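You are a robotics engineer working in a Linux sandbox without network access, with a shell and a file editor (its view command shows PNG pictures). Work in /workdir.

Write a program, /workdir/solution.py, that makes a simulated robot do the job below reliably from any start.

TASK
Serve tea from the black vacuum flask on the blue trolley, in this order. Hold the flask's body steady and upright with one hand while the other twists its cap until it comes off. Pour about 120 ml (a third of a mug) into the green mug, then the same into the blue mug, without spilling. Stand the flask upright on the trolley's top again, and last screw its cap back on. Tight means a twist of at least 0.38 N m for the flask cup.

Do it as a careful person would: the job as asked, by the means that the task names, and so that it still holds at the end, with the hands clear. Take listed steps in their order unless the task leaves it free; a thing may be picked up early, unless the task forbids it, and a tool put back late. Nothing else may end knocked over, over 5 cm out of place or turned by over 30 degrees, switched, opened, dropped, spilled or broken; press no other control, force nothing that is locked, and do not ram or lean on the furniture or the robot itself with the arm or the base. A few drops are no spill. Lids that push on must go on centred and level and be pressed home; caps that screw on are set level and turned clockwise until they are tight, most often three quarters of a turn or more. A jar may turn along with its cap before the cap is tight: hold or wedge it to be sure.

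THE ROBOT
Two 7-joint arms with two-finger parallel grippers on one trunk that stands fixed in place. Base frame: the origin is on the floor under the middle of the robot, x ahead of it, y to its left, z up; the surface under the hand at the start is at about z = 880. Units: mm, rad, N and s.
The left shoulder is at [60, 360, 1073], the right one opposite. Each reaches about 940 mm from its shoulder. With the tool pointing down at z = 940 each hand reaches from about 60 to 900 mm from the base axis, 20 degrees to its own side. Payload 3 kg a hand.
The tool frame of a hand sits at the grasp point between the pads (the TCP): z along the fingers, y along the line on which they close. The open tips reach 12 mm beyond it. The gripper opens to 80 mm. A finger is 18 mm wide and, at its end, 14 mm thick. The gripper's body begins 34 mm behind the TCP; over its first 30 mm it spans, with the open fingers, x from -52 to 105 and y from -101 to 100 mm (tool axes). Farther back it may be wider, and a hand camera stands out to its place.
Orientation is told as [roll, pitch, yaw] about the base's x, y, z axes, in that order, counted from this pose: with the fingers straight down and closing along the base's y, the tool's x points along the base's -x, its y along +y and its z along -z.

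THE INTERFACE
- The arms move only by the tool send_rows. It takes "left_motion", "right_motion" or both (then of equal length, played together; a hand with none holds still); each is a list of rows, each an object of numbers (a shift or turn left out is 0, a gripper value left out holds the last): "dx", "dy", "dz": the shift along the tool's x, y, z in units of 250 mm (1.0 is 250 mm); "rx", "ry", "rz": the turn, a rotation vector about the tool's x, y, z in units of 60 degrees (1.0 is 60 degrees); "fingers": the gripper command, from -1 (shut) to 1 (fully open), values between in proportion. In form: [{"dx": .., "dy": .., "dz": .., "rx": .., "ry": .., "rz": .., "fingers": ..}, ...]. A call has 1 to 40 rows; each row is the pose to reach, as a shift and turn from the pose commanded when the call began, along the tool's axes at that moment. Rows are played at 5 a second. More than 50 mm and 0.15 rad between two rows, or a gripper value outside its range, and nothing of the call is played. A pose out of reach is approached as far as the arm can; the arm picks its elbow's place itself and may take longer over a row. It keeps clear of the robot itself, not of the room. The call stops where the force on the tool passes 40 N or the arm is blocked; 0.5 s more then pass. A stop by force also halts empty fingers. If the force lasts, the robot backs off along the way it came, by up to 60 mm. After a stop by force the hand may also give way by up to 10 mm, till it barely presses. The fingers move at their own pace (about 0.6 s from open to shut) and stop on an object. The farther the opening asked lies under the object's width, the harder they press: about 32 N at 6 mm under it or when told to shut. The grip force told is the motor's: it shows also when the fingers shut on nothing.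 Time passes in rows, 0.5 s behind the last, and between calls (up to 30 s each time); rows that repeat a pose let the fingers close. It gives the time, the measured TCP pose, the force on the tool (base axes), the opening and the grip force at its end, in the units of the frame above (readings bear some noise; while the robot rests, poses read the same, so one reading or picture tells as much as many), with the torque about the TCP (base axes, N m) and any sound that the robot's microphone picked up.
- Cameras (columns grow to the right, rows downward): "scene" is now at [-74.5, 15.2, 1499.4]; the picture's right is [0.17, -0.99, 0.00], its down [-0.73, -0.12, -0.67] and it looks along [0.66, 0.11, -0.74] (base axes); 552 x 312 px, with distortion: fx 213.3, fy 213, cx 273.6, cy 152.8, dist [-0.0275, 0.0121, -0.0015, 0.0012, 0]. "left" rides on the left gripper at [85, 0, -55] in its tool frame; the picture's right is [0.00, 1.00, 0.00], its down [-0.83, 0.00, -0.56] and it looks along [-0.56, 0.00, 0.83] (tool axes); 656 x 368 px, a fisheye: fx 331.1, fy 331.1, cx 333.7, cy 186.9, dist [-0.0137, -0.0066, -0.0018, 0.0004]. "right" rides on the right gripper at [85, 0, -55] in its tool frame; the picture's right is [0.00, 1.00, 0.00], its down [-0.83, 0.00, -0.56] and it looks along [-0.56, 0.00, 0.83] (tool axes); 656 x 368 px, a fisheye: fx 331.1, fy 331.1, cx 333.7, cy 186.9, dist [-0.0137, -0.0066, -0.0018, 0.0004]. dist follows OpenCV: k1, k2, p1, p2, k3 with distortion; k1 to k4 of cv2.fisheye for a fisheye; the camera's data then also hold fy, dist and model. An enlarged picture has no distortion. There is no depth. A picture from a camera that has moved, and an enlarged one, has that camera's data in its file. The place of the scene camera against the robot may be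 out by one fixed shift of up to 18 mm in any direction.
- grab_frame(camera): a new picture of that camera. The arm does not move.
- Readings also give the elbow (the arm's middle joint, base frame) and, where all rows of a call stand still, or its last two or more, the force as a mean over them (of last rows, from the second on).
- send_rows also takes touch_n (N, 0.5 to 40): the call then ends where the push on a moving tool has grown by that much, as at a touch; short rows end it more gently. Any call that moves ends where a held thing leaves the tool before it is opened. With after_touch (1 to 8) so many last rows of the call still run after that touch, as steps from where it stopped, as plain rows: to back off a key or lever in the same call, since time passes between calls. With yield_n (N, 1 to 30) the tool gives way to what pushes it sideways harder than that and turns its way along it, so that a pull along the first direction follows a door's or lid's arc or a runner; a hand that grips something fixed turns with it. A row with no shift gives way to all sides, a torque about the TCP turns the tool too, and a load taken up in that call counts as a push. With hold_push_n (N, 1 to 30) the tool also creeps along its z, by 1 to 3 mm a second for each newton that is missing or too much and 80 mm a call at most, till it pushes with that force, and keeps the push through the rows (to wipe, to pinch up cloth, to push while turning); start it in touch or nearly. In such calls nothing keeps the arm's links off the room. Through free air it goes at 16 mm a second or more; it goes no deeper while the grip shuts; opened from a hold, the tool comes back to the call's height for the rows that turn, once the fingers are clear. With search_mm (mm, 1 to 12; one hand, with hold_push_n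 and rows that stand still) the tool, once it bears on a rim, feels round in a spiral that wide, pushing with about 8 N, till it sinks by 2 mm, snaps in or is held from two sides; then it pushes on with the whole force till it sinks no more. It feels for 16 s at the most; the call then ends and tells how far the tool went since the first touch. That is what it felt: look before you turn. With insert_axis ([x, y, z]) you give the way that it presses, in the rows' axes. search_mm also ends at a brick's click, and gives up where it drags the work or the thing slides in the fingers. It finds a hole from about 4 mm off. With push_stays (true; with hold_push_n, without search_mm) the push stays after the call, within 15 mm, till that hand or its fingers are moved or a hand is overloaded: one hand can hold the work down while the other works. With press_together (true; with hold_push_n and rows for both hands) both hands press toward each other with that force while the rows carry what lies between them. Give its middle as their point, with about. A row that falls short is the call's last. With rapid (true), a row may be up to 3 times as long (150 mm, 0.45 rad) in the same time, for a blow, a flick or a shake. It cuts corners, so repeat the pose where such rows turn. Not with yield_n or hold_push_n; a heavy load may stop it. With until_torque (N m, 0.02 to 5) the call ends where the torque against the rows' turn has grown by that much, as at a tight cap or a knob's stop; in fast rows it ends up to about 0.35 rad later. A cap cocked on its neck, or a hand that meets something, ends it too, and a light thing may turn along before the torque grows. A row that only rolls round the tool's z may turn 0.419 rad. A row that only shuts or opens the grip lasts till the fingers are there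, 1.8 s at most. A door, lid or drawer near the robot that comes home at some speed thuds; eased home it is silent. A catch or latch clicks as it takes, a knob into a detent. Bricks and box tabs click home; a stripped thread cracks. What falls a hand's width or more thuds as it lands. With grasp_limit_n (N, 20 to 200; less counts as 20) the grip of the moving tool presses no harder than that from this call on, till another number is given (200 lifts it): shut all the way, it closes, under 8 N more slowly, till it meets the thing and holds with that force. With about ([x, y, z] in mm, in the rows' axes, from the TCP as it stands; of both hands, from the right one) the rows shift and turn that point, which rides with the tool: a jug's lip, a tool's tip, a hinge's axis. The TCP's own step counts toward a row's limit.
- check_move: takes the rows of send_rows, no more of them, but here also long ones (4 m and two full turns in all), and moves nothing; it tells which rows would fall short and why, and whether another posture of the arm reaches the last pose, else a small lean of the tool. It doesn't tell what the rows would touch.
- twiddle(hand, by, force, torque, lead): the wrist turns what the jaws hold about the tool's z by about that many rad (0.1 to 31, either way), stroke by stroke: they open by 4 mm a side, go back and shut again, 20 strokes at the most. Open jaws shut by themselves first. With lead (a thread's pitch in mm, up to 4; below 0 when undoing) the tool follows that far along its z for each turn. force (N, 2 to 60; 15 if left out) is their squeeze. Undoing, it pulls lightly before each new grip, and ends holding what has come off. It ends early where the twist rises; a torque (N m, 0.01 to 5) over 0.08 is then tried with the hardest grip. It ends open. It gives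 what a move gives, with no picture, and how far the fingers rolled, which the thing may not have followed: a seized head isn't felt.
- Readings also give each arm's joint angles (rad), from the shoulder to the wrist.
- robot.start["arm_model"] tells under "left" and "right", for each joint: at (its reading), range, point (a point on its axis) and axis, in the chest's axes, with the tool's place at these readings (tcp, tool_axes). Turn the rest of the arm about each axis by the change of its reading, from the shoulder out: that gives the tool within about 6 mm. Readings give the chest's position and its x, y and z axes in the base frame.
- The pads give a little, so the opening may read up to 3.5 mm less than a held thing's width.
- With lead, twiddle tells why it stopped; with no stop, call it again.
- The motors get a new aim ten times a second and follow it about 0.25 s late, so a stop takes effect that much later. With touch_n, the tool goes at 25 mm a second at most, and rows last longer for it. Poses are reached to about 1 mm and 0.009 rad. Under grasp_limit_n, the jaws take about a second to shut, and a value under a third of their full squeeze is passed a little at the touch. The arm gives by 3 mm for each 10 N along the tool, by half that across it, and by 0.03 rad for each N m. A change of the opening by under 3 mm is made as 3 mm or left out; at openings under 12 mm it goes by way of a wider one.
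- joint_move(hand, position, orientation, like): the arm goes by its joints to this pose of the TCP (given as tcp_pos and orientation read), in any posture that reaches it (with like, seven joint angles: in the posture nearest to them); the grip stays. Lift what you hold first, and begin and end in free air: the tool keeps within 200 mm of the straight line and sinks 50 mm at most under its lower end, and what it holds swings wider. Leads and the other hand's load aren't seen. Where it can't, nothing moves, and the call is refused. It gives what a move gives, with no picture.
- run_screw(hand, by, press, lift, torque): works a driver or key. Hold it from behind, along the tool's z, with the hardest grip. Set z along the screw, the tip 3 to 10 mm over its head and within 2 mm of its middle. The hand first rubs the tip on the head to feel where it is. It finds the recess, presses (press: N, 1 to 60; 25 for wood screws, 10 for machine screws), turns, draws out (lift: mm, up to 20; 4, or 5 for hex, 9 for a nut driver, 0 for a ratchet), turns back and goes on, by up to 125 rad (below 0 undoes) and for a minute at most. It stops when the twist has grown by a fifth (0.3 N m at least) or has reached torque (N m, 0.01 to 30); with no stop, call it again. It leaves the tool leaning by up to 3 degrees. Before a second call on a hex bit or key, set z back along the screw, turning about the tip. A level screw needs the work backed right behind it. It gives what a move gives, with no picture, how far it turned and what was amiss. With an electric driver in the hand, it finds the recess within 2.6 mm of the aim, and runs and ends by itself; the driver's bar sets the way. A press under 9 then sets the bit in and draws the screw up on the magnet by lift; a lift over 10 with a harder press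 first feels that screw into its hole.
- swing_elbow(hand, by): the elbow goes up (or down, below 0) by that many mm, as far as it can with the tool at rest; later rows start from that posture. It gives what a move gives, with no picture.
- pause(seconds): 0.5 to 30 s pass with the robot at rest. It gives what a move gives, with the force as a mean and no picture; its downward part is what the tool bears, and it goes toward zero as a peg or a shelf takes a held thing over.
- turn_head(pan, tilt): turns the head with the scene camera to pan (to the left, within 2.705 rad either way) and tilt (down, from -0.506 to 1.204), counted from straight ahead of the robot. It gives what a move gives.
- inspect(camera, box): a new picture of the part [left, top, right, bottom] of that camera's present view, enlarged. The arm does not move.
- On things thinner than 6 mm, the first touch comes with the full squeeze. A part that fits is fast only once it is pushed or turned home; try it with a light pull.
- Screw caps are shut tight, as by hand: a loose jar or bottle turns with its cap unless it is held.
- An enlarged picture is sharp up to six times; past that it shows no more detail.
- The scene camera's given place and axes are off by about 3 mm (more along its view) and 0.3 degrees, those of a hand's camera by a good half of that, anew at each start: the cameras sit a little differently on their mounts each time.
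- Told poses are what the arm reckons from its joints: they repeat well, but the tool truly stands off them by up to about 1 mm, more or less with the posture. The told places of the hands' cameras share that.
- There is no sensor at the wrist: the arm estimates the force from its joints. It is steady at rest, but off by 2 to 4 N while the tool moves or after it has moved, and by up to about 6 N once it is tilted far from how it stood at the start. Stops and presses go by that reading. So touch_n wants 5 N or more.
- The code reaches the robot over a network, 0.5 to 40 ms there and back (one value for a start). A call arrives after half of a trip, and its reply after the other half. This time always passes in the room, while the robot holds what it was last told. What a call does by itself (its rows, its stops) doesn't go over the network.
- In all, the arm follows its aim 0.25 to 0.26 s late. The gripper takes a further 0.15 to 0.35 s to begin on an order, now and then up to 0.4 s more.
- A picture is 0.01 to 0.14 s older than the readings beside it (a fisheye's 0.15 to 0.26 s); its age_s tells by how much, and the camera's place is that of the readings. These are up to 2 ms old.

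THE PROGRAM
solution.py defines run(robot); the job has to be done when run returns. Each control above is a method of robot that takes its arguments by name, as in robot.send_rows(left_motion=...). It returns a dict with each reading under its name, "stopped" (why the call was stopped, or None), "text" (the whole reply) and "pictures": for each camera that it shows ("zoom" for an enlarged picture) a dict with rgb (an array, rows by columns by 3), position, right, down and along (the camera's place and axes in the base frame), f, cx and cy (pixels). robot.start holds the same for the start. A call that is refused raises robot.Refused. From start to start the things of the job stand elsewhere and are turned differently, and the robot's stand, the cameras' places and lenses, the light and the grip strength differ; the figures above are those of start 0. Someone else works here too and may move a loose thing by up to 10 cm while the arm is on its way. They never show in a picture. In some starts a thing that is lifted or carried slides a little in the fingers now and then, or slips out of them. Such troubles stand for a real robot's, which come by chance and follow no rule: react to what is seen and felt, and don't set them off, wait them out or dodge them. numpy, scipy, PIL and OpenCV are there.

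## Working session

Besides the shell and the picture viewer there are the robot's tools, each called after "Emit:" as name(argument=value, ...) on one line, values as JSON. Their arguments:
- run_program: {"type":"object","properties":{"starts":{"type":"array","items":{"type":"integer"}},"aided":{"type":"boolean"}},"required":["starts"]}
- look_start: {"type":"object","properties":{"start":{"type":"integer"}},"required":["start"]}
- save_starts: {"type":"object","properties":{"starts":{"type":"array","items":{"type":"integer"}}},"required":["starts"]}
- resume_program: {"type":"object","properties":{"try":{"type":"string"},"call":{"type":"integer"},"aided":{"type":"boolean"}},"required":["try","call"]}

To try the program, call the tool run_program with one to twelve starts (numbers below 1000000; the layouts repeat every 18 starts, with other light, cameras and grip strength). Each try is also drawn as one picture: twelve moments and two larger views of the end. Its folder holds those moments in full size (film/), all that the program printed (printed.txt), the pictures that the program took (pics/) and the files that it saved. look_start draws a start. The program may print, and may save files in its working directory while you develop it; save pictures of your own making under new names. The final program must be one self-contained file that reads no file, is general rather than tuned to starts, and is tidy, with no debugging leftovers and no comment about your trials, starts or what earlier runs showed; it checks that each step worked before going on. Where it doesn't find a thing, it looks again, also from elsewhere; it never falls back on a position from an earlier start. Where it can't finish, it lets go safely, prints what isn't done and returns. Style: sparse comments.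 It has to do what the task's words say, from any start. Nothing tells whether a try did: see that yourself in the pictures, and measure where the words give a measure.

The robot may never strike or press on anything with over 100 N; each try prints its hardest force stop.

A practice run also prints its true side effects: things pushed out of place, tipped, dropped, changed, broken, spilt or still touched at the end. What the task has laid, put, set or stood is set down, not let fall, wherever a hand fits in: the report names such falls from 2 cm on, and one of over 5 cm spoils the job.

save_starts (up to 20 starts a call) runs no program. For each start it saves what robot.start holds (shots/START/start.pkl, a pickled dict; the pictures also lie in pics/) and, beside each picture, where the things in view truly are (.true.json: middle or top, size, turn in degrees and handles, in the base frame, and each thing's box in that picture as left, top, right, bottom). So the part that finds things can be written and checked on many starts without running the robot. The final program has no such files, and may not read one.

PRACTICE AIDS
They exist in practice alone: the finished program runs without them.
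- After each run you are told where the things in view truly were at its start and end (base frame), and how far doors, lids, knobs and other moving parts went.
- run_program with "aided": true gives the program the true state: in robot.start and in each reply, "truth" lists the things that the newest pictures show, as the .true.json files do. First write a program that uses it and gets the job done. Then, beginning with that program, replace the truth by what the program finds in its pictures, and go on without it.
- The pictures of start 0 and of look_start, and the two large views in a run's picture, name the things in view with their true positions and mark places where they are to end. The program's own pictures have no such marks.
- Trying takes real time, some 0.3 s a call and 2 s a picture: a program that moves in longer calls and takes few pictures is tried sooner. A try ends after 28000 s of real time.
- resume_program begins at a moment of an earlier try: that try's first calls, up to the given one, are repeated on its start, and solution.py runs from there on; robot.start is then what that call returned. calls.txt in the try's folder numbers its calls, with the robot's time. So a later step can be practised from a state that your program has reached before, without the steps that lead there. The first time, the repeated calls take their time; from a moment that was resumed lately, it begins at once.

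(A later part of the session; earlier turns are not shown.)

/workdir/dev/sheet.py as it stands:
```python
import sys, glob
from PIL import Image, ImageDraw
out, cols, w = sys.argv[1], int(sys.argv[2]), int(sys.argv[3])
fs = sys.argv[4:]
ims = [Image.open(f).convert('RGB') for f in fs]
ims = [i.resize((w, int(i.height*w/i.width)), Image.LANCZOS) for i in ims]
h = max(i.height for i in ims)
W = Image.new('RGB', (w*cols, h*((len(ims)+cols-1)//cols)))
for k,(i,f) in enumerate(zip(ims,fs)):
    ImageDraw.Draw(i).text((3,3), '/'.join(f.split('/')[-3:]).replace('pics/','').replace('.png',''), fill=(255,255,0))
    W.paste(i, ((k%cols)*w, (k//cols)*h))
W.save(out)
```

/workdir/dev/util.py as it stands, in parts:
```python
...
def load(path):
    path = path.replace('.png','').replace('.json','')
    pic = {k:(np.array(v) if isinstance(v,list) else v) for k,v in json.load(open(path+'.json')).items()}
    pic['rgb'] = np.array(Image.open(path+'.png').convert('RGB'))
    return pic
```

```bash
cd /workdir; for s in 1 2 3 4 5 6; do echo "=== $s"; grep -E "MOVED|HELD|TEXT|STOP|FINAL|measured|LOST" runs/011_start$s/printed.txt | grep -v "stops so far" | cut -c1-150 | sed 's/^ *//' | grep -v "STOP stopped in row .* (left hand): the torque" | head -48; done
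```

```text
=== 1
#19 t=21.6 HELD vacuum flask [ 6.2 -0.   5. ] tilt 0 at [ 463.  -77. 1002.] open 71.9 force 42.9
measured [0.   0.62 3.48] [-0.14 -0.28] 0.8561690660372794
#26 t=30.0 HELD flask cup [-0.58  0.56 12.1 ] tilt 0 at [ 463.  -77. 1102.] open 72.2 force 43.1
#40 t=44.7 HELD flask cup [-0.86  0.45 11.8 ] tilt 0 at [ 463.  -77. 1104.] open 72.2 force 42.9
measured [0.   0.62 3.73] [-0.14  0.06] 0.8478498805684662
measured [0.   0.72 3.61] [ 0.28 -0.12] 0.7512211367840197
FINAL green 123.63341262130115
measured [0.   1.23 3.96] [0.14 0.05] 0.6725884231889244
measured [0.   0.51 3.86] [ 0.14 -0.29] 0.6459402787207231
FINAL blue 128.2900383320846
measured [0.   0.81 3.21] [-0.14 -0.62] 0.8056947003262535
measured [0.   0.61 3.48] [ 0.   -0.46] 0.7934735399412155
#186 send_rows t=151.4 STOP stopped in row 6 (right hand): the force on the tool changed by as much as was asked; the 
#190 t=155.3 HELD vacuum flask [6.3  0.28 3.  ] tilt 1 at [ 462.  -78. 1002.] open 71.6 force 43.1
measured [0.   1.08 2.27] [1.04 0.08] 0.7047383119014612
#201 send_rows t=169.3 STOP stopped in row 15 (left hand): the force on the tool changed by as much as was asked; the 
#205 t=178.0 HELD flask cup [ 0.75  0.91 11.1 ] tilt 0 at [ 462.  -77. 1103.] open 70.7 force 42.5
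[on] t=184.0 stopped in row 21 (left hand): the torque grew by the amount asked; the commanded pose is now the measured one
=== 2
#19 t=21.5 HELD vacuum flask [6.3  0.08 5.3 ] tilt 0 at [ 377.  -89. 1002.] open 71.4 force 31.2
measured [ 0.   -0.51  4.14] [-0.42  0.07] 0.770165487656317
#26 t=29.7 HELD flask cup [ 0.23 -0.09 11.8 ] tilt 0 at [ 377.  -89. 1102.] open 70.7 force 30.7
#40 t=46.2 HELD flask cup [-0.27 -0.17 11.8 ] tilt 0 at [ 377.  -89. 1104.] open 71.4 force 30.8
measured [0.   0.1  3.62] [0.   0.23] 0.7674773549673828
measured [0.   0.09 3.37] [-0.52 -2.85] 0.7984579373834005
FINAL green 122.46925619360528
measured [0.   0.15 3.49] [-0.72 -9.39] 0.7092003648488479
measured [0.   0.38 4.1 ] [-0.62 -8.91] 0.8209647598177486
FINAL blue 128.2900383320846
measured [0.   0.08 2.62] [ -0.92 -10.04] 0.7969519974060895
measured [ 0.   -0.08  3.38] [-0.72 -9.4 ] 0.7047033699602139
#188 send_rows t=162.5 STOP stopped in row 6 (right hand): the force on the tool changed by as much as was asked; the 
#192 t=166.9 HELD vacuum flask [ 6.63 -0.27  6.23] tilt 0 at [ 378.  -89. 1002.] open 71.0 force 31.3
measured [0.   0.1  5.13] [0.41 0.07] 0.7468933442954252
#203 send_rows t=180.8 STOP stopped in row 14 (left hand): the force on the tool changed by as much as was asked; the 
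#207 t=189.6 HELD flask cup [ 0.25  0.35 11.1 ] tilt 0 at [ 377.  -89. 1103.] open 72.3 force 30.7
[on] t=195.8 stopped in row 23 (left hand): the torque grew by the amount asked; the commanded pose is now the measured one
=== 3
#19 t=21.5 HELD vacuum flask [6.38 0.03 5.52] tilt 0 at [ 480. -142. 1002.] open 71.0 force 36.6
measured [ 0.   -0.    6.25] [-0.39 -0.61] 0.8429666378011044
#26 t=30.2 HELD flask cup [-0.62 -0.08 12.3 ] tilt 0 at [ 479. -142. 1102.] open 72.0 force 37.0
#40 t=47.0 HELD flask cup [ 0.34 -0.   11.6 ] tilt 0 at [ 480. -142. 1104.] open 72.2 force 37.0
measured [ 0.   -0.    6.25] [-0.39 -0.61] 0.8343169827944437
#55 t=73.3 HELD vacuum flask [12.34 -0.13  5.75] tilt 49 at [431.  20. 996.] open 70.8 force 37.4
measured [0.   0.46 7.38] [ 0.64 -0.63] 0.6740427517491653
FINAL green 130.61835118747635
measured [0.   0.37 6.74] [ 0.  -0.8] 0.6700250880596335
measured [0.   0.09 7.12] [ 0.25 -0.81] 0.6680690304705938
FINAL blue 124.79756904899702
measured [ 0. -0.  7.] [-0.13 -0.63] 0.7079687249412483
#187 t=159.2 HELD vacuum flask [15.01  0.39  6.41] tilt 0 at [ 479. -142. 1006.] open 70.8 force 37.7
measured [0.   0.37 6.99] [-0.13 -0.63] 0.8210754688597699
#190 send_rows t=161.3 STOP stopped in row 3 (right hand): the force on the tool changed by as much as was asked; the 
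#194 t=166.0 HELD vacuum flask [6.88 0.12 4.13] tilt 1 at [ 480. -144. 1002.] open 71.0 force 36.7
measured [ 0.   -0.    5.25] [ 0.67 -0.61] 0.7820780011194424
#205 send_rows t=179.1 STOP stopped in row 6 (left hand): the force on the tool changed by as much as was asked; the c
#207 t=183.4 MOVED flask cup [ 480. -141. 1138.] -> [ 479. -143. 1106.] yaw 86.0 tilt 1; L [480.0, -141.2, 1149.2] R [480.3, -148.1, 1008.7]
=== 4
#19 t=20.9 HELD vacuum flask [ 6.08 -0.25  5.07] tilt 0 at [ 350. -212. 1002.] open 72.5 force 41.2
measured [0.   0.1  2.63] [ 0.54 -1.48] 0.6770411433643062
#26 t=29.7 HELD flask cup [-0.04 -0.13 11.6 ] tilt 0 at [ 350. -212. 1102.] open 72.0 force 41.1
#40 t=45.3 HELD flask cup [ 0.83 -0.02 12.5 ] tilt 0 at [ 350. -212. 1104.] open 71.4 force 40.9
measured [ 0.   -0.1   3.88] [-0.42  0.06] 0.7123397344630569
measured [0.  0.2 4. ] [ 0.28 -0.11] 0.7456997755596964
FINAL green 125.96172547669288
measured [ 0.   -0.51  3.64] [-0.42 -0.28] 0.8295027297747716
measured [ 0.   -0.61  3.51] [-0.14 -0.63] 0.6736218441685565
print(f'      #{self.n} t={r["t"]} {"MOVED" if key in self.last else "AT"} {key} {self.last.get(key)} -> {c} yaw {t["yaw"]} tilt {t["tilt"]}; L {r
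=== 5
#19 t=22.9 HELD vacuum flask [6.1  0.14 5.22] tilt 0 at [ 396. -183. 1002.] open 72.4 force 33.2
measured [0.   1.05 6.34] [ 0.26 -0.12] 0.739515457561836
#26 t=32.6 HELD flask cup [-0.54 -0.04 11.9 ] tilt 0 at [ 396. -183. 1102.] open 72.1 force 33.2
#40 t=48.9 HELD flask cup [ 1.25  0.14 12.  ] tilt 0 at [ 397. -183. 1104.] open 72.4 force 32.8
#44 t=56.1 HELD flask cup [-0.71 -0.23 41.5 ] tilt 1 at [ 397. -183. 1147.] open 66.8 force 31.5
measured [0.   0.97 6.46] [0.13 0.05] 0.7240917043576195
measured [0.   0.56 6.62] [ 0.22 -5.93] 0.6966759926584177
=== 6
#19 t=21.1 HELD vacuum flask [ 6.1  -0.42  5.2 ] tilt 0 at [ 451. -213. 1002.] open 72.6 force 27.6
measured [ 0.   -1.42  4.43] [-0.28 -0.13] 0.7367578606550712
#26 t=29.8 HELD flask cup [-0.52 -0.37 11.7 ] tilt 0 at [ 450. -213. 1102.] open 71.6 force 28.6
#40 t=47.1 HELD flask cup [ 0.39  0.06 11.3 ] tilt 0 at [ 451. -213. 1104.] open 70.7 force 28.1
measured [ 0.   -1.32  4.81] [-0.28  0.21] 0.7087670750161245
#52 t=64.6 HELD vacuum flask [19.4  -1.03  8.5 ] tilt 6 at [ 370. -222. 1005.] open 73.7 force 28.5
#57 t=72.4 HELD vacuum flask [16.87 -0.99  8.58] tilt 48 at [ 415. -158.  986.] open 73.4 force 28.3
measured [ 0.   -1.65  8.54] [3.14 0.6 ] 0.5657310304435479
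#63 t=73.9 HELD vacuum flask [16.49 -1.01 14.35] tilt 44 at [ 414. -161.  991.] open 73.2 force 26.8
FINAL green 125.96172547669288
#146 t=113.9 HELD vacuum flask [16.85  0.15 11.81] tilt 10 at [ 364. -222. 1006.] open 71.6 force 22.6
measured [ 0.   -1.29  8.41] [-0.1  -8.12] 0.7241320841781702
#151 t=118.5 HELD vacuum flask [14.11  0.87 16.31] tilt 15 at [ 463. -242. 1006.] open 71.3 force 28.0
measured [ 0.   -0.11 13.  ] [  0.   -17.46] 0.42672265312731483
```

```bash
cd /workdir; for s in 7 8 9 10 11 12; do echo "=== $s"; grep -E "MOVED|HELD|TEXT|STOP|FINAL|measured \[|LOST" runs/011_start$s/printed.txt | grep -v "stops so far" | cut -c1-170 | sed 's/^ *//' | grep -v "STOP stopped in row .* (left hand): the torque" | head -48; done
```

```text
=== 7
#19 t=22.2 HELD vacuum flask [ 6.1  -0.02  4.8 ] tilt 0 at [ 623.  -39. 1002.] open 71.5 force 35.2
measured [0.   2.05 5.06] [-0.14  0.41] 0.7658089998657771
#26 t=30.5 HELD flask cup [-0.34 -0.01 12.1 ] tilt 0 at [ 623.  -39. 1102.] open 72.1 force 34.5
#40 t=45.5 HELD flask cup [-0.74 -0.14 12.1 ] tilt 0 at [ 623.  -39. 1104.] open 72.3 force 34.9
measured [0.   2.34 4.68] [0.14 0.05] 0.7467640275594952
measured [0.   1.85 5.06] [-0.42  0.45] 0.6932813392892003
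FINAL green 107.335222633559
measured [0.   1.83 4.81] [-0.42  0.1 ] 0.6787491470084882
measured [0.   2.38 4.27] [-0.27 -0.78] 0.7368409119989285
print(f'      #{self.n} t={r["t"]} {"MOVED" if key in self.last else "AT"} {key} {self.last.get(key)} -> {c} yaw {t["yaw"]} tilt {t["tilt"]}; L {r["left_tcp_pos"]} R 
=== 8
#19 t=20.8 HELD vacuum flask [6.03 0.06 4.59] tilt 0 at [ 435. -159. 1002.] open 71.6 force 26.8
measured [0.   0.09 8.37] [-0.    0.57] 0.7285102437954158
#26 t=29.6 HELD flask cup [-0.11 -0.19 11.6 ] tilt 0 at [ 435. -159. 1102.] open 70.7 force 27.5
#40 t=45.3 HELD flask cup [ 0.09 -0.12 12.3 ] tilt 0 at [ 435. -159. 1104.] open 71.3 force 26.9
measured [0.   0.28 8.12] [0.   0.23] 0.7459418793227506
#55 t=67.8 HELD vacuum flask [10.17  0.17  6.58] tilt 47 at [ 459. -113.  997.] open 71.0 force 25.4
measured [ 0.    0.32 10.01] [ 0.66 -3.19] 0.6929192374862098
FINAL green 122.46925619360528
measured [ 0.    0.24 10.13] [ 0.33 -3.03] 0.7020344133772631
measured [ 0.    0.76 10.5 ] [ 0.62 -4.57] 0.7154533021127949
#143 t=120.2 HELD vacuum flask [12.31 -0.88  8.09] tilt 82 at [389.   4. 997.] open 71.0 force 25.0
FINAL blue 120.14094333821355
measured [ 0.    0.23 10.12] [-0.1  -4.74] 0.7149453628908735
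measured [ 0.    0.6  10.01] [ 0.51 -5.07] 0.7437905960353905
#188 send_rows t=148.2 STOP stopped in row 4 (right hand): the force on the tool changed by as much as was asked; the 
#192 t=152.7 HELD vacuum flask [6.32 0.67 4.75] tilt 0 at [ 435. -159. 1002.] open 71.0 force 27.1
measured [0.   0.56 8.48] [-0.13  0.4 ] 0.6847273180549422
#203 send_rows t=167.2 STOP stopped in row 14 (left hand): the force on the tool changed by as much as was asked; the 
#207 t=175.9 HELD flask cup [-0.27 -0.19  9.1 ] tilt 0 at [ 435. -159. 1103.] open 72.5 force 27.1
=== 9
#19 t=21.3 HELD vacuum flask [6.   0.29 5.34] tilt 0 at [ 432.  -56. 1002.] open 72.3 force 32.2
measured [0.   3.11 5.77] [-0.27 -0.07] 0.6956397046687477
#26 t=30.0 HELD flask cup [ 0.81  0.44 11.7 ] tilt 0 at [ 433.  -56. 1102.] open 71.6 force 31.8
#40 t=44.8 HELD flask cup [ 0.55  0.11 11.4 ] tilt 0 at [ 433.  -56. 1104.] open 70.6 force 32.0
measured [0.   2.74 5.35] [-0.4  -0.23] 0.706769481780446
measured [0.   3.01 5.31] [ 0.6  -9.33] 0.5277371071062454
=== 10
#19 t=21.2 HELD vacuum flask [5.4  0.27 6.  ] tilt 0 at [ 538. -221. 1002.] open 72.5 force 36.6
measured [ 0.   -0.49  6.1 ] [0.54 0.26] 0.7270294386476998
#25 t=28.9 MOVED flask cup [ 538. -221. 1102.] -> [ 539. -232. 1103.] yaw 151.0 tilt 3; L [542.1, -221.7, 1141.6] R [539.1, -233.0, 1008.9]
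#26 t=34.6 HELD flask cup [-7.39 -1.37 40.1 ] tilt 1 at [ 537. -226. 1102.] open 63.4 force 37.3
#33 send_rows t=39.6 STOP stopped in row 9 (left hand): the force on the tool passed its limit at 42 N (the readings
#33 t=39.6 MOVED flask cup [ 538. -226. 1102.] -> [ 549. -219. 1104.] yaw -113.0 tilt 3; L [537.3, -221.9, 1146.2] R [543.4, -227.3, 1008.9]
#35 t=40.5 MOVED flask cup [ 549. -219. 1104.] -> [ 545. -222. 1104.] yaw -113.0 tilt 2; L [540.8, -219.0, 1147.6] R [541.1, -229.0, 1008.3]
#40 t=50.4 HELD flask cup [ 2.77  0.38 40.6 ] tilt 2 at [ 543. -218. 1103.] open 65.7 force 37.0
#48 t=64.1 HELD flask cup [ 1.85  0.38 37.11] tilt 2 at [ 542. -218. 1106.] open 67.0 force 37.6
#55 t=76.0 HELD flask cup [12.5   0.53 35.63] tilt 20 at [ 598.  110. 1309.] open 66.8 force 37.1
measured [ 0.   -0.52  8.73] [0.35 7.4 ] 0.6355607135694857
#63 t=87.4 HELD vacuum flask [8.84 0.39 8.05] tilt 49 at [479. -27. 998.] open 71.8 force 33.9
measured [ 0.   -0.12  9.12] [0.66 6.74] 0.6428409279921375
#71 t=91.4 HELD vacuum flask [ 8.63 -0.83 10.94] tilt 42 at [477. -28. 992.] open 71.3 force 31.8
FINAL green 0.0
measured [ 0.   -0.64  9.21] [  0.43 -12.02] 0.670972129024166
#156 t=136.5 HELD vacuum flask [13.84 -0.1  11.65] tilt 1 at [ 524. -187. 1006.] open 70.7 force 37.1
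measured [ 0.   -1.6  10.72] [-0.63 -9.45] 0.590168779899431
FINAL blue 0.0
measured [ 0.   -0.92  8.74] [ -0.09 -11.4 ] 0.7071575014965726
measured [ 0.   -1.05  8.98] [  0.   -11.24] 0.684285411847724
#190 send_rows t=167.0 STOP stopped in row 4 (right hand): the force on the tool changed by as much as was asked; the 
#191 t=168.3 MOVED vacuum flask [ 541. -224. 1003.] -> [ 537. -224. 1002.] yaw 142.0 tilt 0; L [600.1, 97.4, 1343.7] R [542.1, -232.7, 1019.3]
#194 t=171.7 HELD vacuum flask [6.91 0.3  6.9 ] tilt 2 at [ 541. -224. 1003.] open 70.9 force 36.5
measured [ 0.   -0.58  6.75] [0.   0.23] 0.7761016849170126
=== 11
#19 t=22.1 HELD vacuum flask [6.2  0.29 4.97] tilt 0 at [ 337. -176. 1002.] open 72.4 force 38.6
measured [0.   0.21 2.75] [-0.15  0.06] 0.6514872020336526
#26 t=31.1 HELD flask cup [-0.37  0.09 12.1 ] tilt 0 at [ 337. -176. 1102.] open 72.4 force 38.6
#40 t=47.6 HELD flask cup [-0.01  0.34 13.1 ] tilt 0 at [ 337. -176. 1104.] open 72.0 force 38.9
measured [0.   0.21 2.74] [-0.14 -0.28] 0.6696259626519263
measured [0.   0.38 2.5 ] [ 0.39 -3.04] 0.6599161287545183
FINAL green 101.51444049507965
measured [0.   0.44 2.88] [ 0.49 -4.56] 0.7262059661354936
measured [0.   0.53 3.  ] [ 0.49 -4.91] 0.6826619896370139
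FINAL blue 125.96172547669288
measured [ 0.   -0.26  3.62] [ 0.12 -4.4 ] 0.6590543618149581
measured [0.   0.18 2.5 ] [ 0.24 -4.57] 0.7050869393890757
#178 send_rows t=158.1 STOP stopped in row 6 (right hand): the force on the tool changed by as much as was asked; the 
#182 t=162.2 HELD vacuum flask [5.52 0.35 5.95] tilt 0 at [ 337. -176. 1002.] open 72.4 force 38.6
measured [0.   0.1  3.37] [-0.57 -0.09] 0.6442430656946139
#193 send_rows t=178.1 STOP stopped in row 14 (left hand): the force on the tool changed by as much as was asked; the 
#197 t=187.8 HELD flask cup [-0.23 -0.35 11.1 ] tilt 0 at [ 337. -175. 1103.] open 71.6 force 39.2
=== 12
#19 t=22.2 HELD vacuum flask [ 5.8 -0.1  5. ] tilt 0 at [ 501. -172. 1002.] open 72.5 force 38.9
measured [0.   0.2  3.75] [-0.   -0.11] 0.7608623448109088
#26 t=31.0 HELD flask cup [-0.21  0.17 12.1 ] tilt 0 at [ 501. -172. 1102.] open 70.8 force 38.4
#40 t=46.4 HELD flask cup [-0.56  0.23 12.7 ] tilt 0 at [ 501. -172. 1104.] open 70.9 force 38.4
measured [0.   0.41 3.75] [ 0.28 -0.12] 0.7699694918848837
#52 t=65.7 HELD vacuum flask [19.69 -0.6   1.09] tilt 6 at [ 449. -114. 1005.] open 72.0 force 39.2
#55 t=70.8 HELD vacuum flask [19.97 -0.49  3.68] tilt 47 at [484. -36. 988.] open 71.8 force 37.8
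measured [ 0.   -0.1   1.36] [ 2.95 -2.72] 0.7384791844303313
FINAL green 124.79756904899702
measured [0.   0.09 1.88] [ 1.29 -3.81] 0.7012701011084069
#129 t=118.9 HELD vacuum flask [19.8   0.41  1.29] tilt 10 at [ 883. -108. 1006.] open 71.0 force 35.4
measured [0.   0.58 3.1 ] [-0.32  1.62] 0.7418638127487901
#139 t=131.6 HELD vacuum flask [20.83 -0.25  3.65] tilt 81 at [889. -46. 995.] open 71.0 force 35.3
FINAL blue 116.64847405512594
measured [0.   0.11 2.62] [-0.63  1.29] 0.7509603476386316
measured [0.   0.17 1.77] [ 2.36 -5.95] 0.8173962913758765
#181 t=164.0 HELD vacuum flask [17.01 -1.87  7.32] tilt 4 at [ 501. -167. 1004.] open 72.2 force 39.2
#182 send_rows t=165.0 STOP stopped in row 3 (right hand): the force on the tool changed by as much as was asked; the 
#183 t=166.3 MOVED vacuum flask [ 501. -168. 1004.] -> [ 503. -160. 1002.] yaw -116.0 tilt 0; L [650.0, 148.8, 1344.1] R [500.0, -172.9, 1021.5]
#186 t=169.6 HELD vacuum flask [ 6.3  -0.39 16.6 ] tilt 1 at [ 502. -161. 1002.] open 70.9 force 38.7
measured [ 0.    0.54 16.15] [ 0.96 -0.25] 0.7348187050083083
#197 send_rows t=182.0 STOP stopped in row 5 (left hand): the force on the tool changed by as much as was asked; the c
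#199 t=187.0 MOVED flask cup [ 501. -171. 1153.] -> [ 496. -172. 1140.] yaw 120.0 tilt 22; L [501.0, -171.3, 1165.2] R [501.7, -177.3, 1008.1]
#200 TEXT heard: thud, thud
```

View /workdir/runs/011_start10/film.png

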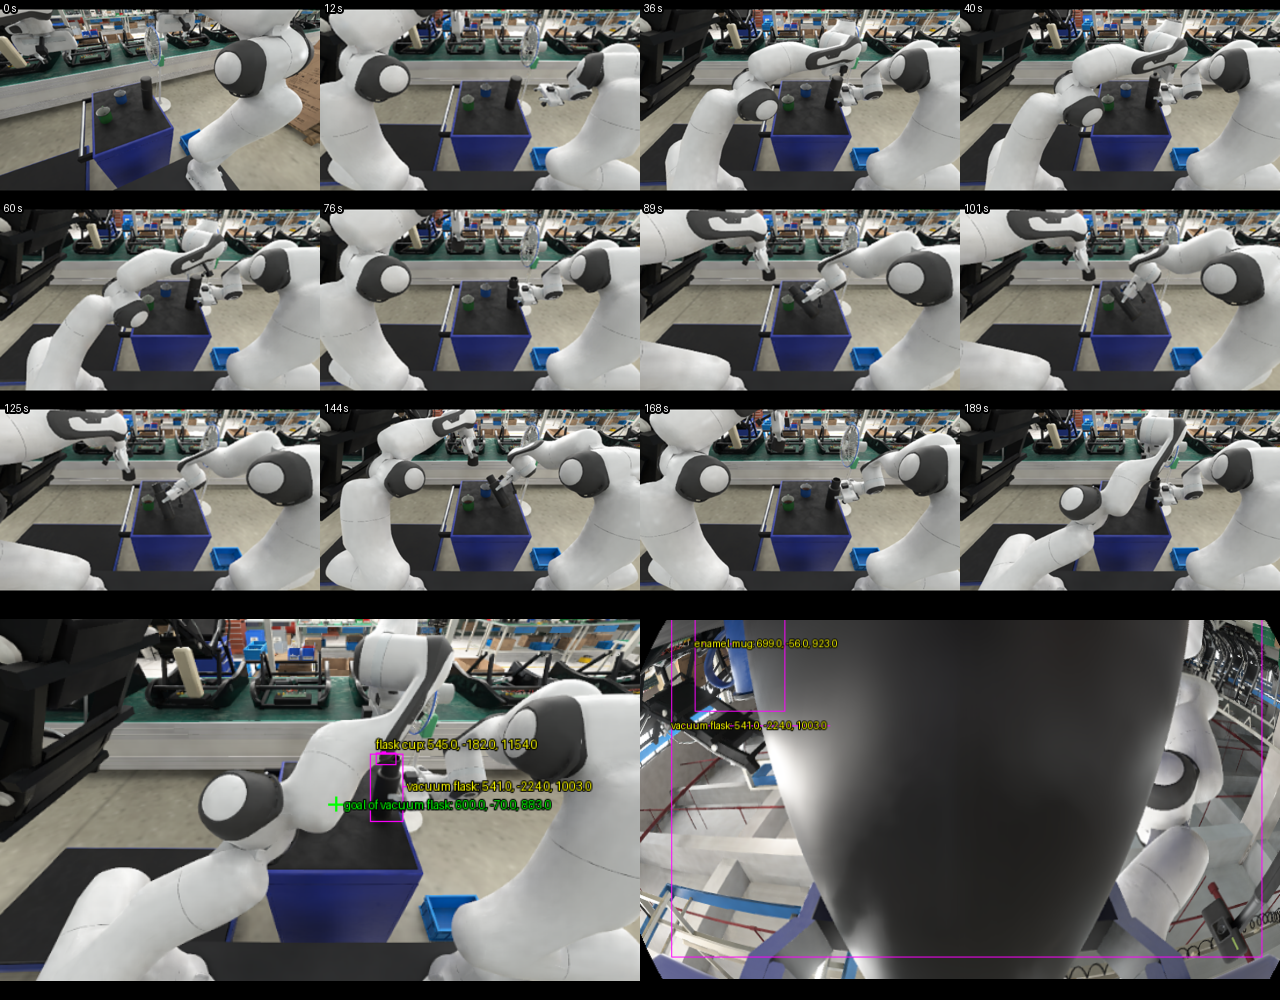

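```bash
cd /workdir; cat > dev/lg.py <<'E'
import pickle, sys, numpy as np
np.set_printoptions(precision=2, suppress=True, linewidth=220)
L = pickle.load(open(sys.argv[1] + '/log.pkl', 'rb'))
a, b = int(sys.argv[2]), int(sys.argv[3]); hands = sys.argv[4:] or ['left', 'right']
for r in L:
    if a <= r['n'] <= b and r['call'] not in ('inspect', 'grab_frame'):
        s = f"#{r['n']} {r['call'][:5]} t={r['t']}"
        for h in hands:
            s += f" {h[0].upper()} {np.array(r[h+'_tcp_pos'])} F{np.array(r.get(h+'_mean force', r[h+'_wrist_force']))} o{r[h+'_opening']} q{np.array(r[h+'_joint angles'])}"
        s += ' ' + ' '.join(f"{t['name'][:5]}{[int(x) for x in t['centre']]}t{t.get('tilt')}" for t in r.get('truth') or [] if 'flask' in t['name'])
        print(s, (r['stopped'] or '')[:60])
E
ls runs/011_start10; python3 dev/lg.py runs/011_start10 19 34 left; sed -n 1,30p runs/011_start10/printed.txt | cut -c1-250
```

```text
calls.txt
film
film.png
log.pkl
pics
printed.txt
solution.py
#19 send_ t=21.2 L [ 600.1   97.9 1343.3] F[ 0.3  -0.98 -0.02] o79.9 q[ 0.29  0.31  0.22  0.95 -0.06  1.89 -1.09] vacuu[538, -221, 1002]t0 flask[538, -221, 1102]t0 
#21 send_ t=24.1 L [ 557.8 -115.2 1263.9] F[ 0.7  0.7 -0.7] o79.9 q[ 0.67  0.74  0.29  0.46 -0.2   1.95 -1.58] vacuu[538, -221, 1002]t0 flask[538, -221, 1102]t0 
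#22 pause t=25.1 L [ 557.9 -115.  1263.9] F[ 0.72  0.64 -0.67] o79.9 q[ 0.67  0.74  0.29  0.46 -0.2   1.95 -1.57] vacuu[538, -221, 1002]t0 flask[538, -221, 1102]t0 
#24 send_ t=26.4 L [ 541.9 -194.1 1184. ] F[ 0.1  0.  -0.5] o79.9 q[ 0.81  0.86  0.14  0.47 -0.11  1.81 -1.82] vacuu[538, -221, 1002]t0 flask[538, -221, 1102]t0 
#25 send_ t=28.9 L [ 542.1 -221.7 1141.6] F[ 1.7  5.6 34.9] o79.6 q[ 0.82  0.73  0.11  0.82 -0.06  1.52 -1.88] vacuu[539, -227, 1003]t3 flask[539, -232, 1103]t3 
#26 send_ t=34.6 L [ 542.9 -222.3 1142.2] F[ 3.97  1.63 36.7 ] o63.4 q[ 0.82  0.74  0.11  0.81 -0.07  1.52 -1.88] vacuu[538, -223, 1003]t1 flask[537, -226, 1102]t1 
#27 send_ t=35.5 L [ 542.2 -222.2 1142.2] F[ 3.8  5.4 37.6] o63.4 q[ 0.83  0.73  0.1   0.82 -0.06  1.52 -1.81] vacuu[537, -223, 1003]t1 flask[537, -226, 1102]t1 
#29 send_ t=36.5 L [ 542.7 -221.9 1142.3] F[ 3.1  4.  36.7] o63.4 q[ 0.83  0.74  0.09  0.81 -0.06  1.53 -1.71] vacuu[537, -224, 1003]t2 flask[538, -226, 1102]t2 
#31 send_ t=37.4 L [ 542.4 -221.5 1142.6] F[ 2.8  4.5 37.5] o63.2 q[ 0.84  0.73  0.07  0.81 -0.05  1.53 -1.6 ] vacuu[538, -224, 1003]t2 flask[538, -226, 1102]t2 
#33 send_ t=39.6 L [ 537.3 -221.9 1146.2] F[-0.6 -2.3  1.4] o45.9 q[ 0.95  0.75 -0.09  0.78 -0.02  1.57 -0.38] vacuu[543, -221, 1004]t3 flask[549, -219, 1104]t3 stopped in row 9 (left hand): the force on the tool passed i
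      #0 t=0.0 AT vacuum flask None -> [ 538. -221. 1002.] yaw 152.0 tilt 0; L [578.4, 174.8, 1305.1] R [516.5, -388.5, 1347.5]
      #0 t=0.0 AT enamel mug0 None -> [555.  77. 923.] yaw 3.0 tilt 0; L [578.4, 174.8, 1305.1] R [516.5, -388.5, 1347.5]
      #0 t=0.0 AT enamel mug1 None -> [699. -56. 923.] yaw -10.0 tilt 0; L [578.4, 174.8, 1305.1] R [516.5, -388.5, 1347.5]
      #0 t=0.0 AT flask cup None -> [ 538. -221. 1102.] yaw 152.0 tilt 0; L [578.4, 174.8, 1305.1] R [516.5, -388.5, 1347.5]
[high] t=10.1 
    right [ 538.  -390.9 1207.9] x [ 0.  0. -1.] z [0. 1. 0.] F [2.8, -4.7, 2.4] T [-0.17, -0.08, 0.14] open 79.9 0.1 q [-0.21  0.05 -0.33  2.06  1.29  2.04 -2.19]
      #19 t=21.2 HELD vacuum flask [5.4  0.27 6.  ] tilt 0 at [ 538. -221. 1002.] open 72.5 force 36.6
[grip] t=21.2 
    right [ 538.3 -227.  1007.4] x [-0.  0. -1.] z [-0.  1.  0.] F [2.6, -4.18, 2.84] T [-0.46, -0.15, 0.02] open 72.5 36.6 q [-0.04  0.25 -0.13  2.31  1.45  1.69 -2.57]
   measured [ 0.   -0.49  6.1 ] [0.54 0.26] 0.7270294386476998
      #25 t=28.9 MOVED flask cup [ 538. -221. 1102.] -> [ 539. -232. 1103.] yaw 151.0 tilt 3; L [542.1, -221.7, 1141.6] R [539.1, -233.0, 1008.9]
      #26 t=34.6 HELD flask cup [-7.39 -1.37 40.1 ] tilt 1 at [ 537. -226. 1102.] open 63.4 force 37.3
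torque (0.21, 0.04) 63.4 37.3
torque (-0.68, 0.84) [('vacuum flask', 153.0), ('flask cup', 155.0)]
torque (-0.54, 0.83) [('vacuum flask', 153.0), ('flask cup', 161.0)]
torque (-0.52, 0.67) [('vacuum flask', 153.0), ('flask cup', 168.0)]
      #33 send_rows t=39.6 STOP stopped in row 9 (left hand): the force on the tool passed its limit at 42 N (the readings
      #33 TEXT stops so far: 1, the hardest at 42 N
      #33 t=39.6 MOVED flask cup [ 538. -226. 1102.] -> [ 549. -219. 1104.] yaw -113.0 tilt 3; L [537.3, -221.9, 1146.2] R [543.4, -227.3, 1008.9]
[stroke] t=39.6 stopped in row 9 (left hand): the force on the tool passed its limit at 42 N (the readings are from after the stop); the commanded pose is now the measured one
    left [ 537.3 -221.9 1146.2] x [-0.31  0.95 -0.01] z [ 0.09  0.02 -1.  ] F [-0.6, -2.3, 1.4] T [0.16, -0.1, 0.1] open 45.9 3.7 q [ 0.95  0.75 -0.09  0.78 -0.02  1.57 -0.38]
[('vacuum flask', 152.0), ('flask cup', -113.0)]
      #35 TEXT stops so far: 1, the hardest at 42 N
      #35 t=40.5 MOVED flask cup [ 549. -219. 1104.] -> [ 545. -222. 1104.] yaw -113.0 tilt 2; L [540.8, -219.0, 1147.6] R [541.1, -229.0, 1008.3]
      #36 TEXT stops so far: 1, the hardest at 42 N
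      #37 TEXT stops so far: 1, the hardest at 42 N
      #38 TEXT stops so far: 1, the hardest at 42 N
      #39 TEXT stops so far: 1, the hardest at 42 N
      #40 TEXT stops so far: 1, the hardest at 42 N
      #40 t=50.4 HELD flask cup [ 2.77  0.38 40.6 ] tilt 2 at [ 543. -218. 1103.] open 65.7 force 37.0
```

```bash
cd /workdir; python3 - <<'E'
import pickle, numpy as np
from scipy.spatial.transform import Rotation
np.set_printoptions(precision=1, suppress=True, linewidth=220)
H=np.diag([-1.,1,-1])
for s in (3,8,5,6,12):
    L=pickle.load(open(f'runs/011_start{s}/log.pkl','rb'))
    print('==',s); last={}
    for r in L:
        for t in r.get('truth') or []:
            h={'vacuum flask':'right','flask cup':'left'}.get(t['name'])
            if not h or r[h+'_gripper_force']<5: continue
            R=Rotation.from_euler('xyz',r[h+'_orientation']).as_matrix()@H
            rel=R.T@(np.array(t['centre'])-r[h+'_tcp_pos'])
            if h not in last or np.abs(rel-last[h]).max()>1.4:
                print(r['n'],r['call'],r['t'],t['name'],rel,'tilt',t.get('tilt'),'hand tilt %.0f'%np.degrees(np.arccos(-R[2,0 if h=='right' else 2])),'open',r[h+'_opening'],r[h+'_gripper_force'],np.array(r[h+'_wrist_force'])); last[h]=rel
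E
grep -E "^   t " runs/011_start11/printed.txt | cut -c1-70 | sed -n 12,32p; grep -n FINAL runs/011_start11/printed.txt; ls runs/011_start11/pics | grep zoom.png | tr '\n' ' ';  ls runs/011_start7/pics | grep zoom.png | tr '\n' ' '
```

```text
== 3
19 send_rows 21.5 vacuum flask [6.4 0.  5.5] tilt 0 hand tilt 0 open 71.0 36.6 [-1.5  2.8 -0.1]
26 send_rows 30.2 flask cup [-0.6 -0.1 12.3] tilt 0 hand tilt 0 open 72.0 37.0 [1.6 2.  1.4]
55 send_rows 73.3 vacuum flask [12.3 -0.1  5.8] tilt 49 hand tilt 50 open 70.8 37.4 [-1.2  0.3 -6.8]
187 send_rows 159.2 vacuum flask [15.   0.4  6.4] tilt 0 hand tilt 1 open 70.8 37.7 [ 0.2  3.4 -3.2]
187 send_rows 159.2 flask cup [ 0.1  0.  10.8] tilt 1 hand tilt 1 open 72.2 36.6 [ 0.1  1.  -1. ]
194 send_rows 166.0 vacuum flask [6.9 0.1 4.1] tilt 1 hand tilt 0 open 71.0 36.7 [0.  1.7 2.7]
209 send_rows 187.6 flask cup [ 1.7  0.1 43.5] tilt 1 hand tilt 0 open 0.0 28.4 [-1.3  0.   0.6]
210 send_rows 198.5 flask cup [-2.3  2.1 44. ] tilt 0 hand tilt 0 open 0.0 28.1 [-1.2  0.4  3.9]
221 send_rows 204.1 flask cup [ 0.3  2.4 44. ] tilt 0 hand tilt 0 open 0.0 27.9 [-2.8  1.3  4.4]
== 8
19 send_rows 20.8 vacuum flask [6.  0.1 4.6] tilt 0 hand tilt 1 open 71.6 26.8 [-0.5  0.1  1.3]
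26 send_rows 29.6 flask cup [-0.1 -0.2 11.6] tilt 0 hand tilt 0 open 70.7 27.5 [ 0.9 -1.4 -2.1]
55 send_rows 67.8 vacuum flask [10.2  0.2  6.6] tilt 47 hand tilt 50 open 71.0 25.4 [-0.2  0.8 -4.1]
132 send_rows 111.8 vacuum flask [12.2  0.2  7.9] tilt 48 hand tilt 52 open 71.0 25.3 [ 0.7  2.3 -4.1]
192 send_rows 152.7 vacuum flask [6.3 0.7 4.8] tilt 0 hand tilt 0 open 71.0 27.1 [-1.1 -0.3 -0.1]
207 send_rows 175.9 flask cup [-0.3 -0.2  9.1] tilt 0 hand tilt 0 open 72.5 27.1 [ 1.8 -2.3 -0.6]
== 5
19 send_rows 22.9 vacuum flask [6.1 0.1 5.2] tilt 0 hand tilt 0 open 72.4 33.2 [-1.2 -1.7 -0.5]
26 send_rows 32.6 flask cup [-0.5 -0.  11.9] tilt 0 hand tilt 0 open 72.1 33.2 [3.2 0.5 1.2]
40 send_rows 48.9 flask cup [ 1.3  0.1 12. ] tilt 0 hand tilt 0 open 72.4 32.8 [1.4 1.7 0.2]
44 send_rows 56.1 flask cup [-0.7 -0.2 41.5] tilt 1 hand tilt 0 open 66.8 31.5 [ 2.9  1.4 -1.4]
== 6
19 send_rows 21.1 vacuum flask [ 6.1 -0.4  5.2] tilt 0 hand tilt 0 open 72.6 27.6 [1.2 1.3 4.7]
26 send_rows 29.8 flask cup [-0.5 -0.4 11.7] tilt 0 hand tilt 0 open 71.6 28.6 [-0.1  1.2  1.5]
52 send_rows 64.6 vacuum flask [19.4 -1.   8.5] tilt 6 hand tilt 2 open 73.7 28.5 [ 7.   3.2 14.5]
55 send_rows 69.6 vacuum flask [16.9 -1.   8.7] tilt 48 hand tilt 51 open 73.4 27.7 [1.4 3.1 5.3]
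63 send_rows 73.9 vacuum flask [16.5 -1.  14.4] tilt 44 hand tilt 57 open 73.2 26.8 [-2.2 -1.8 -4.3]
146 send_rows 113.9 vacuum flask [16.9  0.1 11.8] tilt 10 hand tilt 3 open 71.6 22.6 [-2.3  1.6 11.1]
151 send_rows 118.5 vacuum flask [14.1  0.9 16.3] tilt 15 hand tilt 8 open 71.3 28.0 [-8.8  1.4 13.1]
== 12
19 send_rows 22.2 vacuum flask [ 5.8 -0.1  5. ] tilt 0 hand tilt 0 open 72.5 38.9 [-0.4  0.6 -2.1]
26 send_rows 31.0 flask cup [-0.2  0.2 12.1] tilt 0 hand tilt 0 open 70.8 38.4 [-0.9 -0.7  1.2]
52 send_rows 65.7 vacuum flask [19.7 -0.6  1.1] tilt 6 hand tilt 1 open 72.0 39.2 [ 2.4 -4.6  8.3]
55 send_rows 70.8 vacuum flask [20.  -0.5  3.7] tilt 47 hand tilt 50 open 71.8 37.8 [ 1.4  2.  -2.6]
71 send_rows 79.5 vacuum flask [20.  -0.9  5.3] tilt 66 hand tilt 72 open 71.6 37.3 [-1.2  1.3 -9.4]
129 send_rows 118.9 vacuum flask [19.8  0.4  1.3] tilt 10 hand tilt 5 open 71.0 35.4 [-8.3  0.6 10.1]
132 send_rows 124.1 vacuum flask [20.6 -0.7  3.1] tilt 52 hand tilt 52 open 71.0 35.1 [-0.9 -0.4 -4.5]
179 send_rows 162.2 vacuum flask [19.6 -0.5  5.3] tilt 10 hand tilt 4 open 71.2 35.7 [10.7  2.2 15.2]
181 send_rows 164.0 vacuum flask [17.  -1.9  7.3] tilt 4 hand tilt 6 open 72.2 39.2 [ 9.2  5.9 17.4]
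186 send_rows 169.6 vacuum flask [ 6.3 -0.4 16.6] tilt 1 hand tilt 0 open 70.9 38.7 [-0.2  2.2 -2.6]
   t 83.5 tilt 77.0 v 0.0 rate 0.0 true tilt [76] hand tilt 79.29 [0.9
   t 84.3 tilt 78.0 v 0.0 rate 0.0 true tilt [78] hand tilt 80.89 [1.1
   t 85.1 tilt 79.0 v 0.0 rate 0.0 true tilt [78] hand tilt 81.12 [0.2
   t 85.8 tilt 80.0 v 0.0 rate 0.0 true tilt [79] hand tilt 82.38 [0.0
   t 86.6 tilt 81.0 v 0.0 rate 0.0 true tilt [80] hand tilt 83.41 [0.0
   t 87.4 tilt 82.0 v 0.0 rate 0.0 true tilt [81] hand tilt 84.61 [-0.
   t 88.2 tilt 83.0 v 0.0 rate 0.0 true tilt [82] hand tilt 85.30 [-0.
   t 88.9 tilt 84.0 v 1.0 rate 1.4 true tilt [83] hand tilt 86.39 [0.1
   t 89.7 tilt 85.0 v 16.5 rate 19.4 true tilt [84] hand tilt 87.59 [0
   t 90.4 tilt 85.1 v 39.8 rate 33.3 true tilt [84] hand tilt 87.36 [1
   t 91.2 tilt 85.1 v 48.0 rate 10.2 true tilt [84] hand tilt 87.82 [0
   t 92.0 tilt 85.8 v 60.8 rate 16.0 true tilt [85] hand tilt 88.11 [-
   t 92.7 tilt 86.2 v 71.2 rate 15.0 true tilt [85] hand tilt 88.51 [-
   t 93.6 tilt 86.4 v 300.6 rate 254.8 true tilt [85] hand tilt 88.91 
   t 124.2 tilt 80.4 v 0.0 rate 0.0 true tilt [81] hand tilt 83.64 [-4
   t 125.1 tilt 81.4 v 0.0 rate 0.0 true tilt [82] hand tilt 84.50 [-2
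   t 125.9 tilt 82.4 v 0.0 rate 0.0 true tilt [83] hand tilt 85.53 [-1
   t 126.7 tilt 83.4 v 0.0 rate 0.0 true tilt [83] hand tilt 86.39 [-3
   t 127.7 tilt 84.4 v 0.0 rate 0.0 true tilt [85] hand tilt 87.71 [-2
   t 128.4 tilt 85.4 v 0.0 rate 0.0 true tilt [86] hand tilt 88.57 [-2
   t 129.2 tilt 86.4 v 1.0 rate 1.3 true tilt [86] hand tilt 89.37 [-3
57:FINAL green 101.51444049507965
85:FINAL blue 125.96172547669288
003_zoom.png 069_zoom.png 071_zoom.png 073_zoom.png 075_zoom.png 077_zoom.png 079_zoom.png 081_zoom.png 084_zoom.png 086_zoom.png 088_zoom.png 090_zoom.png 092_zoom.png 094_zoom.png 096_zoom.png 099_zoom.png 101_zoom.png 103_zoom.png 105_zoom.png 107_zoom.png 109_zoom.png 111_zoom.png 114_zoom.png 116_zoom.png 118_zoom.png 120_zoom.png 122_zoom.png 126_zoom.png 145_zoom.png 148_zoom.png 150_zoom.png 152_zoom.png 154_zoom.png 157_zoom.png 159_zoom.png 161_zoom.png 163_zoom.png 165_zoom.png 167_zoom.png 169_zoom.png 171_zoom.png 173_zoom.png 176_zoom.png 178_zoom.png 180_zoom.png 182_zoom.png 184_zoom.png 187_zoom.png 209_zoom.png 003_zoom.png 070_zoom.png 072_zoom.png 074_zoom.png 076_zoom.png 078_zoom.png 080_zoom.png 082_zoom.png 085_zoom.png 087_zoom.png 089_zoom.png 091_zoom.png 093_zoom.png 095_zoom.png 097_zoom.png 100_zoom.png 102_zoom.png 104_zoom.png 106_zoom.png 108_zoom.png 110_zoom.png 112_zoom.png 115_zoom.png 117_zoom.png 119_zoom.png 121_zoom.png 123_zoom.png 127_zoom.png 146_zoom.png 
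```

```bash
cd /workdir; P=runs/011_start11/pics; Q=runs/011_start7/pics; python3 dev/sheet.py pics/s1.png 4 330 $P/114_zoom.png $P/120_zoom.png $P/122_zoom.png $P/126_zoom.png $Q/117_zoom.png $Q/121_zoom.png $Q/123_zoom.png $Q/127_zoom.png runs/011_start1/pics/0{69,97}_zoom.png runs/011_start2/pics/112_zoom.png runs/011_start8/pics/112_zoom.png 2>&1 | tail -1
```

```text
FileNotFoundError: [Errno 2] No such file or directory: 'runs/011_start1/pics/069_zoom.png'
```

View /workdir/pics/s1.png

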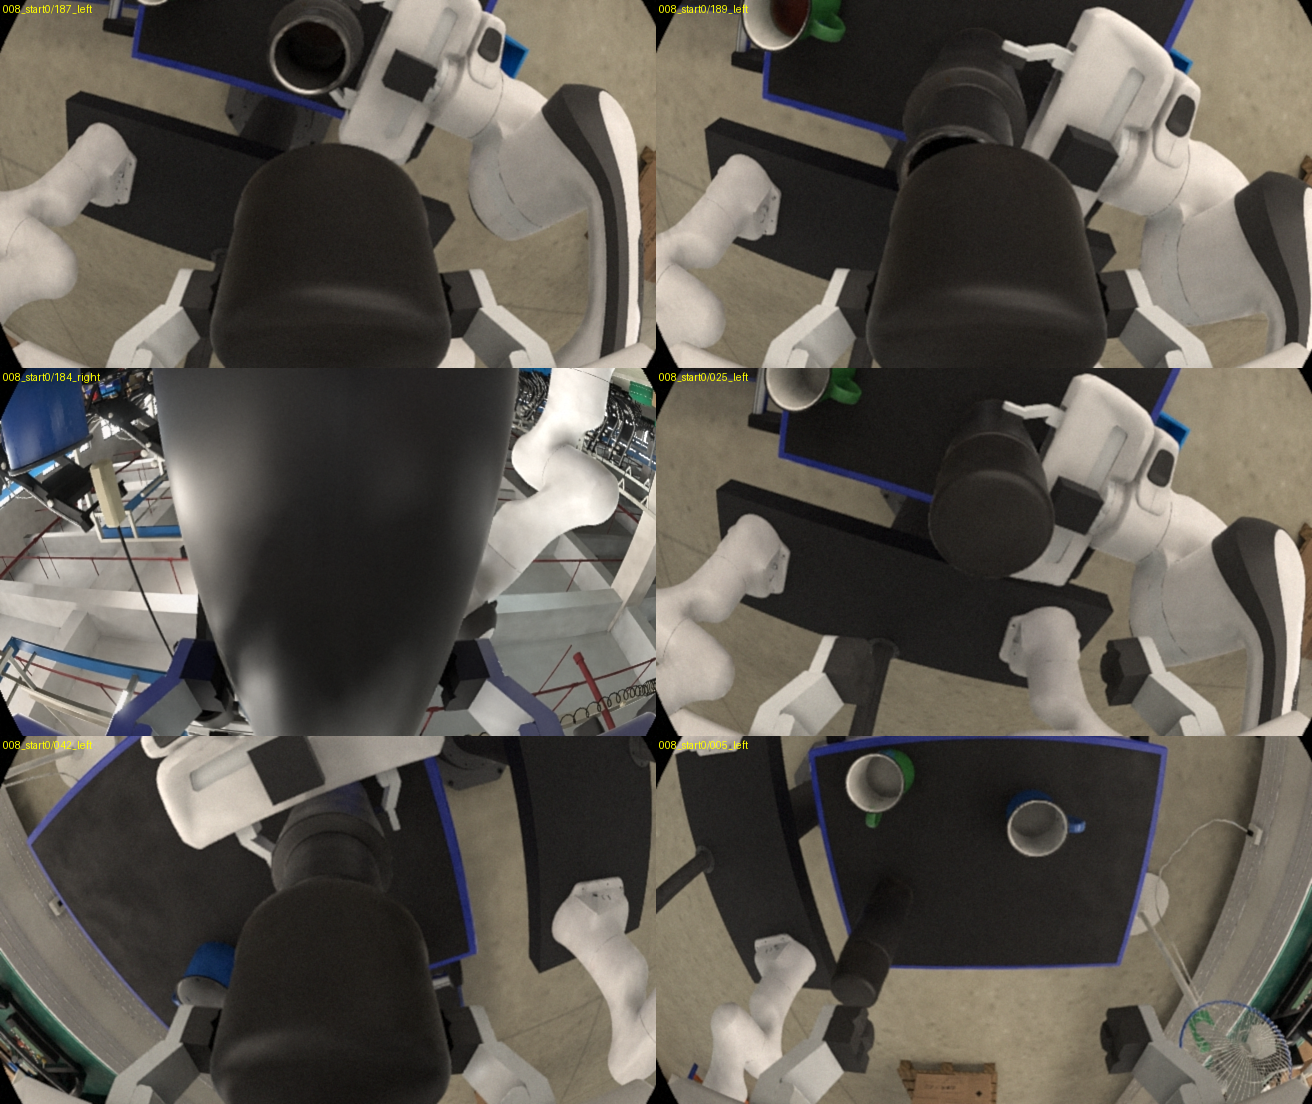

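```bash
cd /workdir; P=runs/011_start11/pics; Q=runs/011_start7/pics; python3 dev/sheet.py pics/s2.png 4 300 $P/114_zoom.png $P/120_zoom.png $P/122_zoom.png $P/126_zoom.png $Q/117_zoom.png $Q/121_zoom.png $Q/123_zoom.png $Q/127_zoom.png $(for s in 1 2 3 8; do ls runs/011_start$s/pics/*zoom.png | tail -4 | head -1; done) 2>&1 | tail -1
```

```text
(no output)
```

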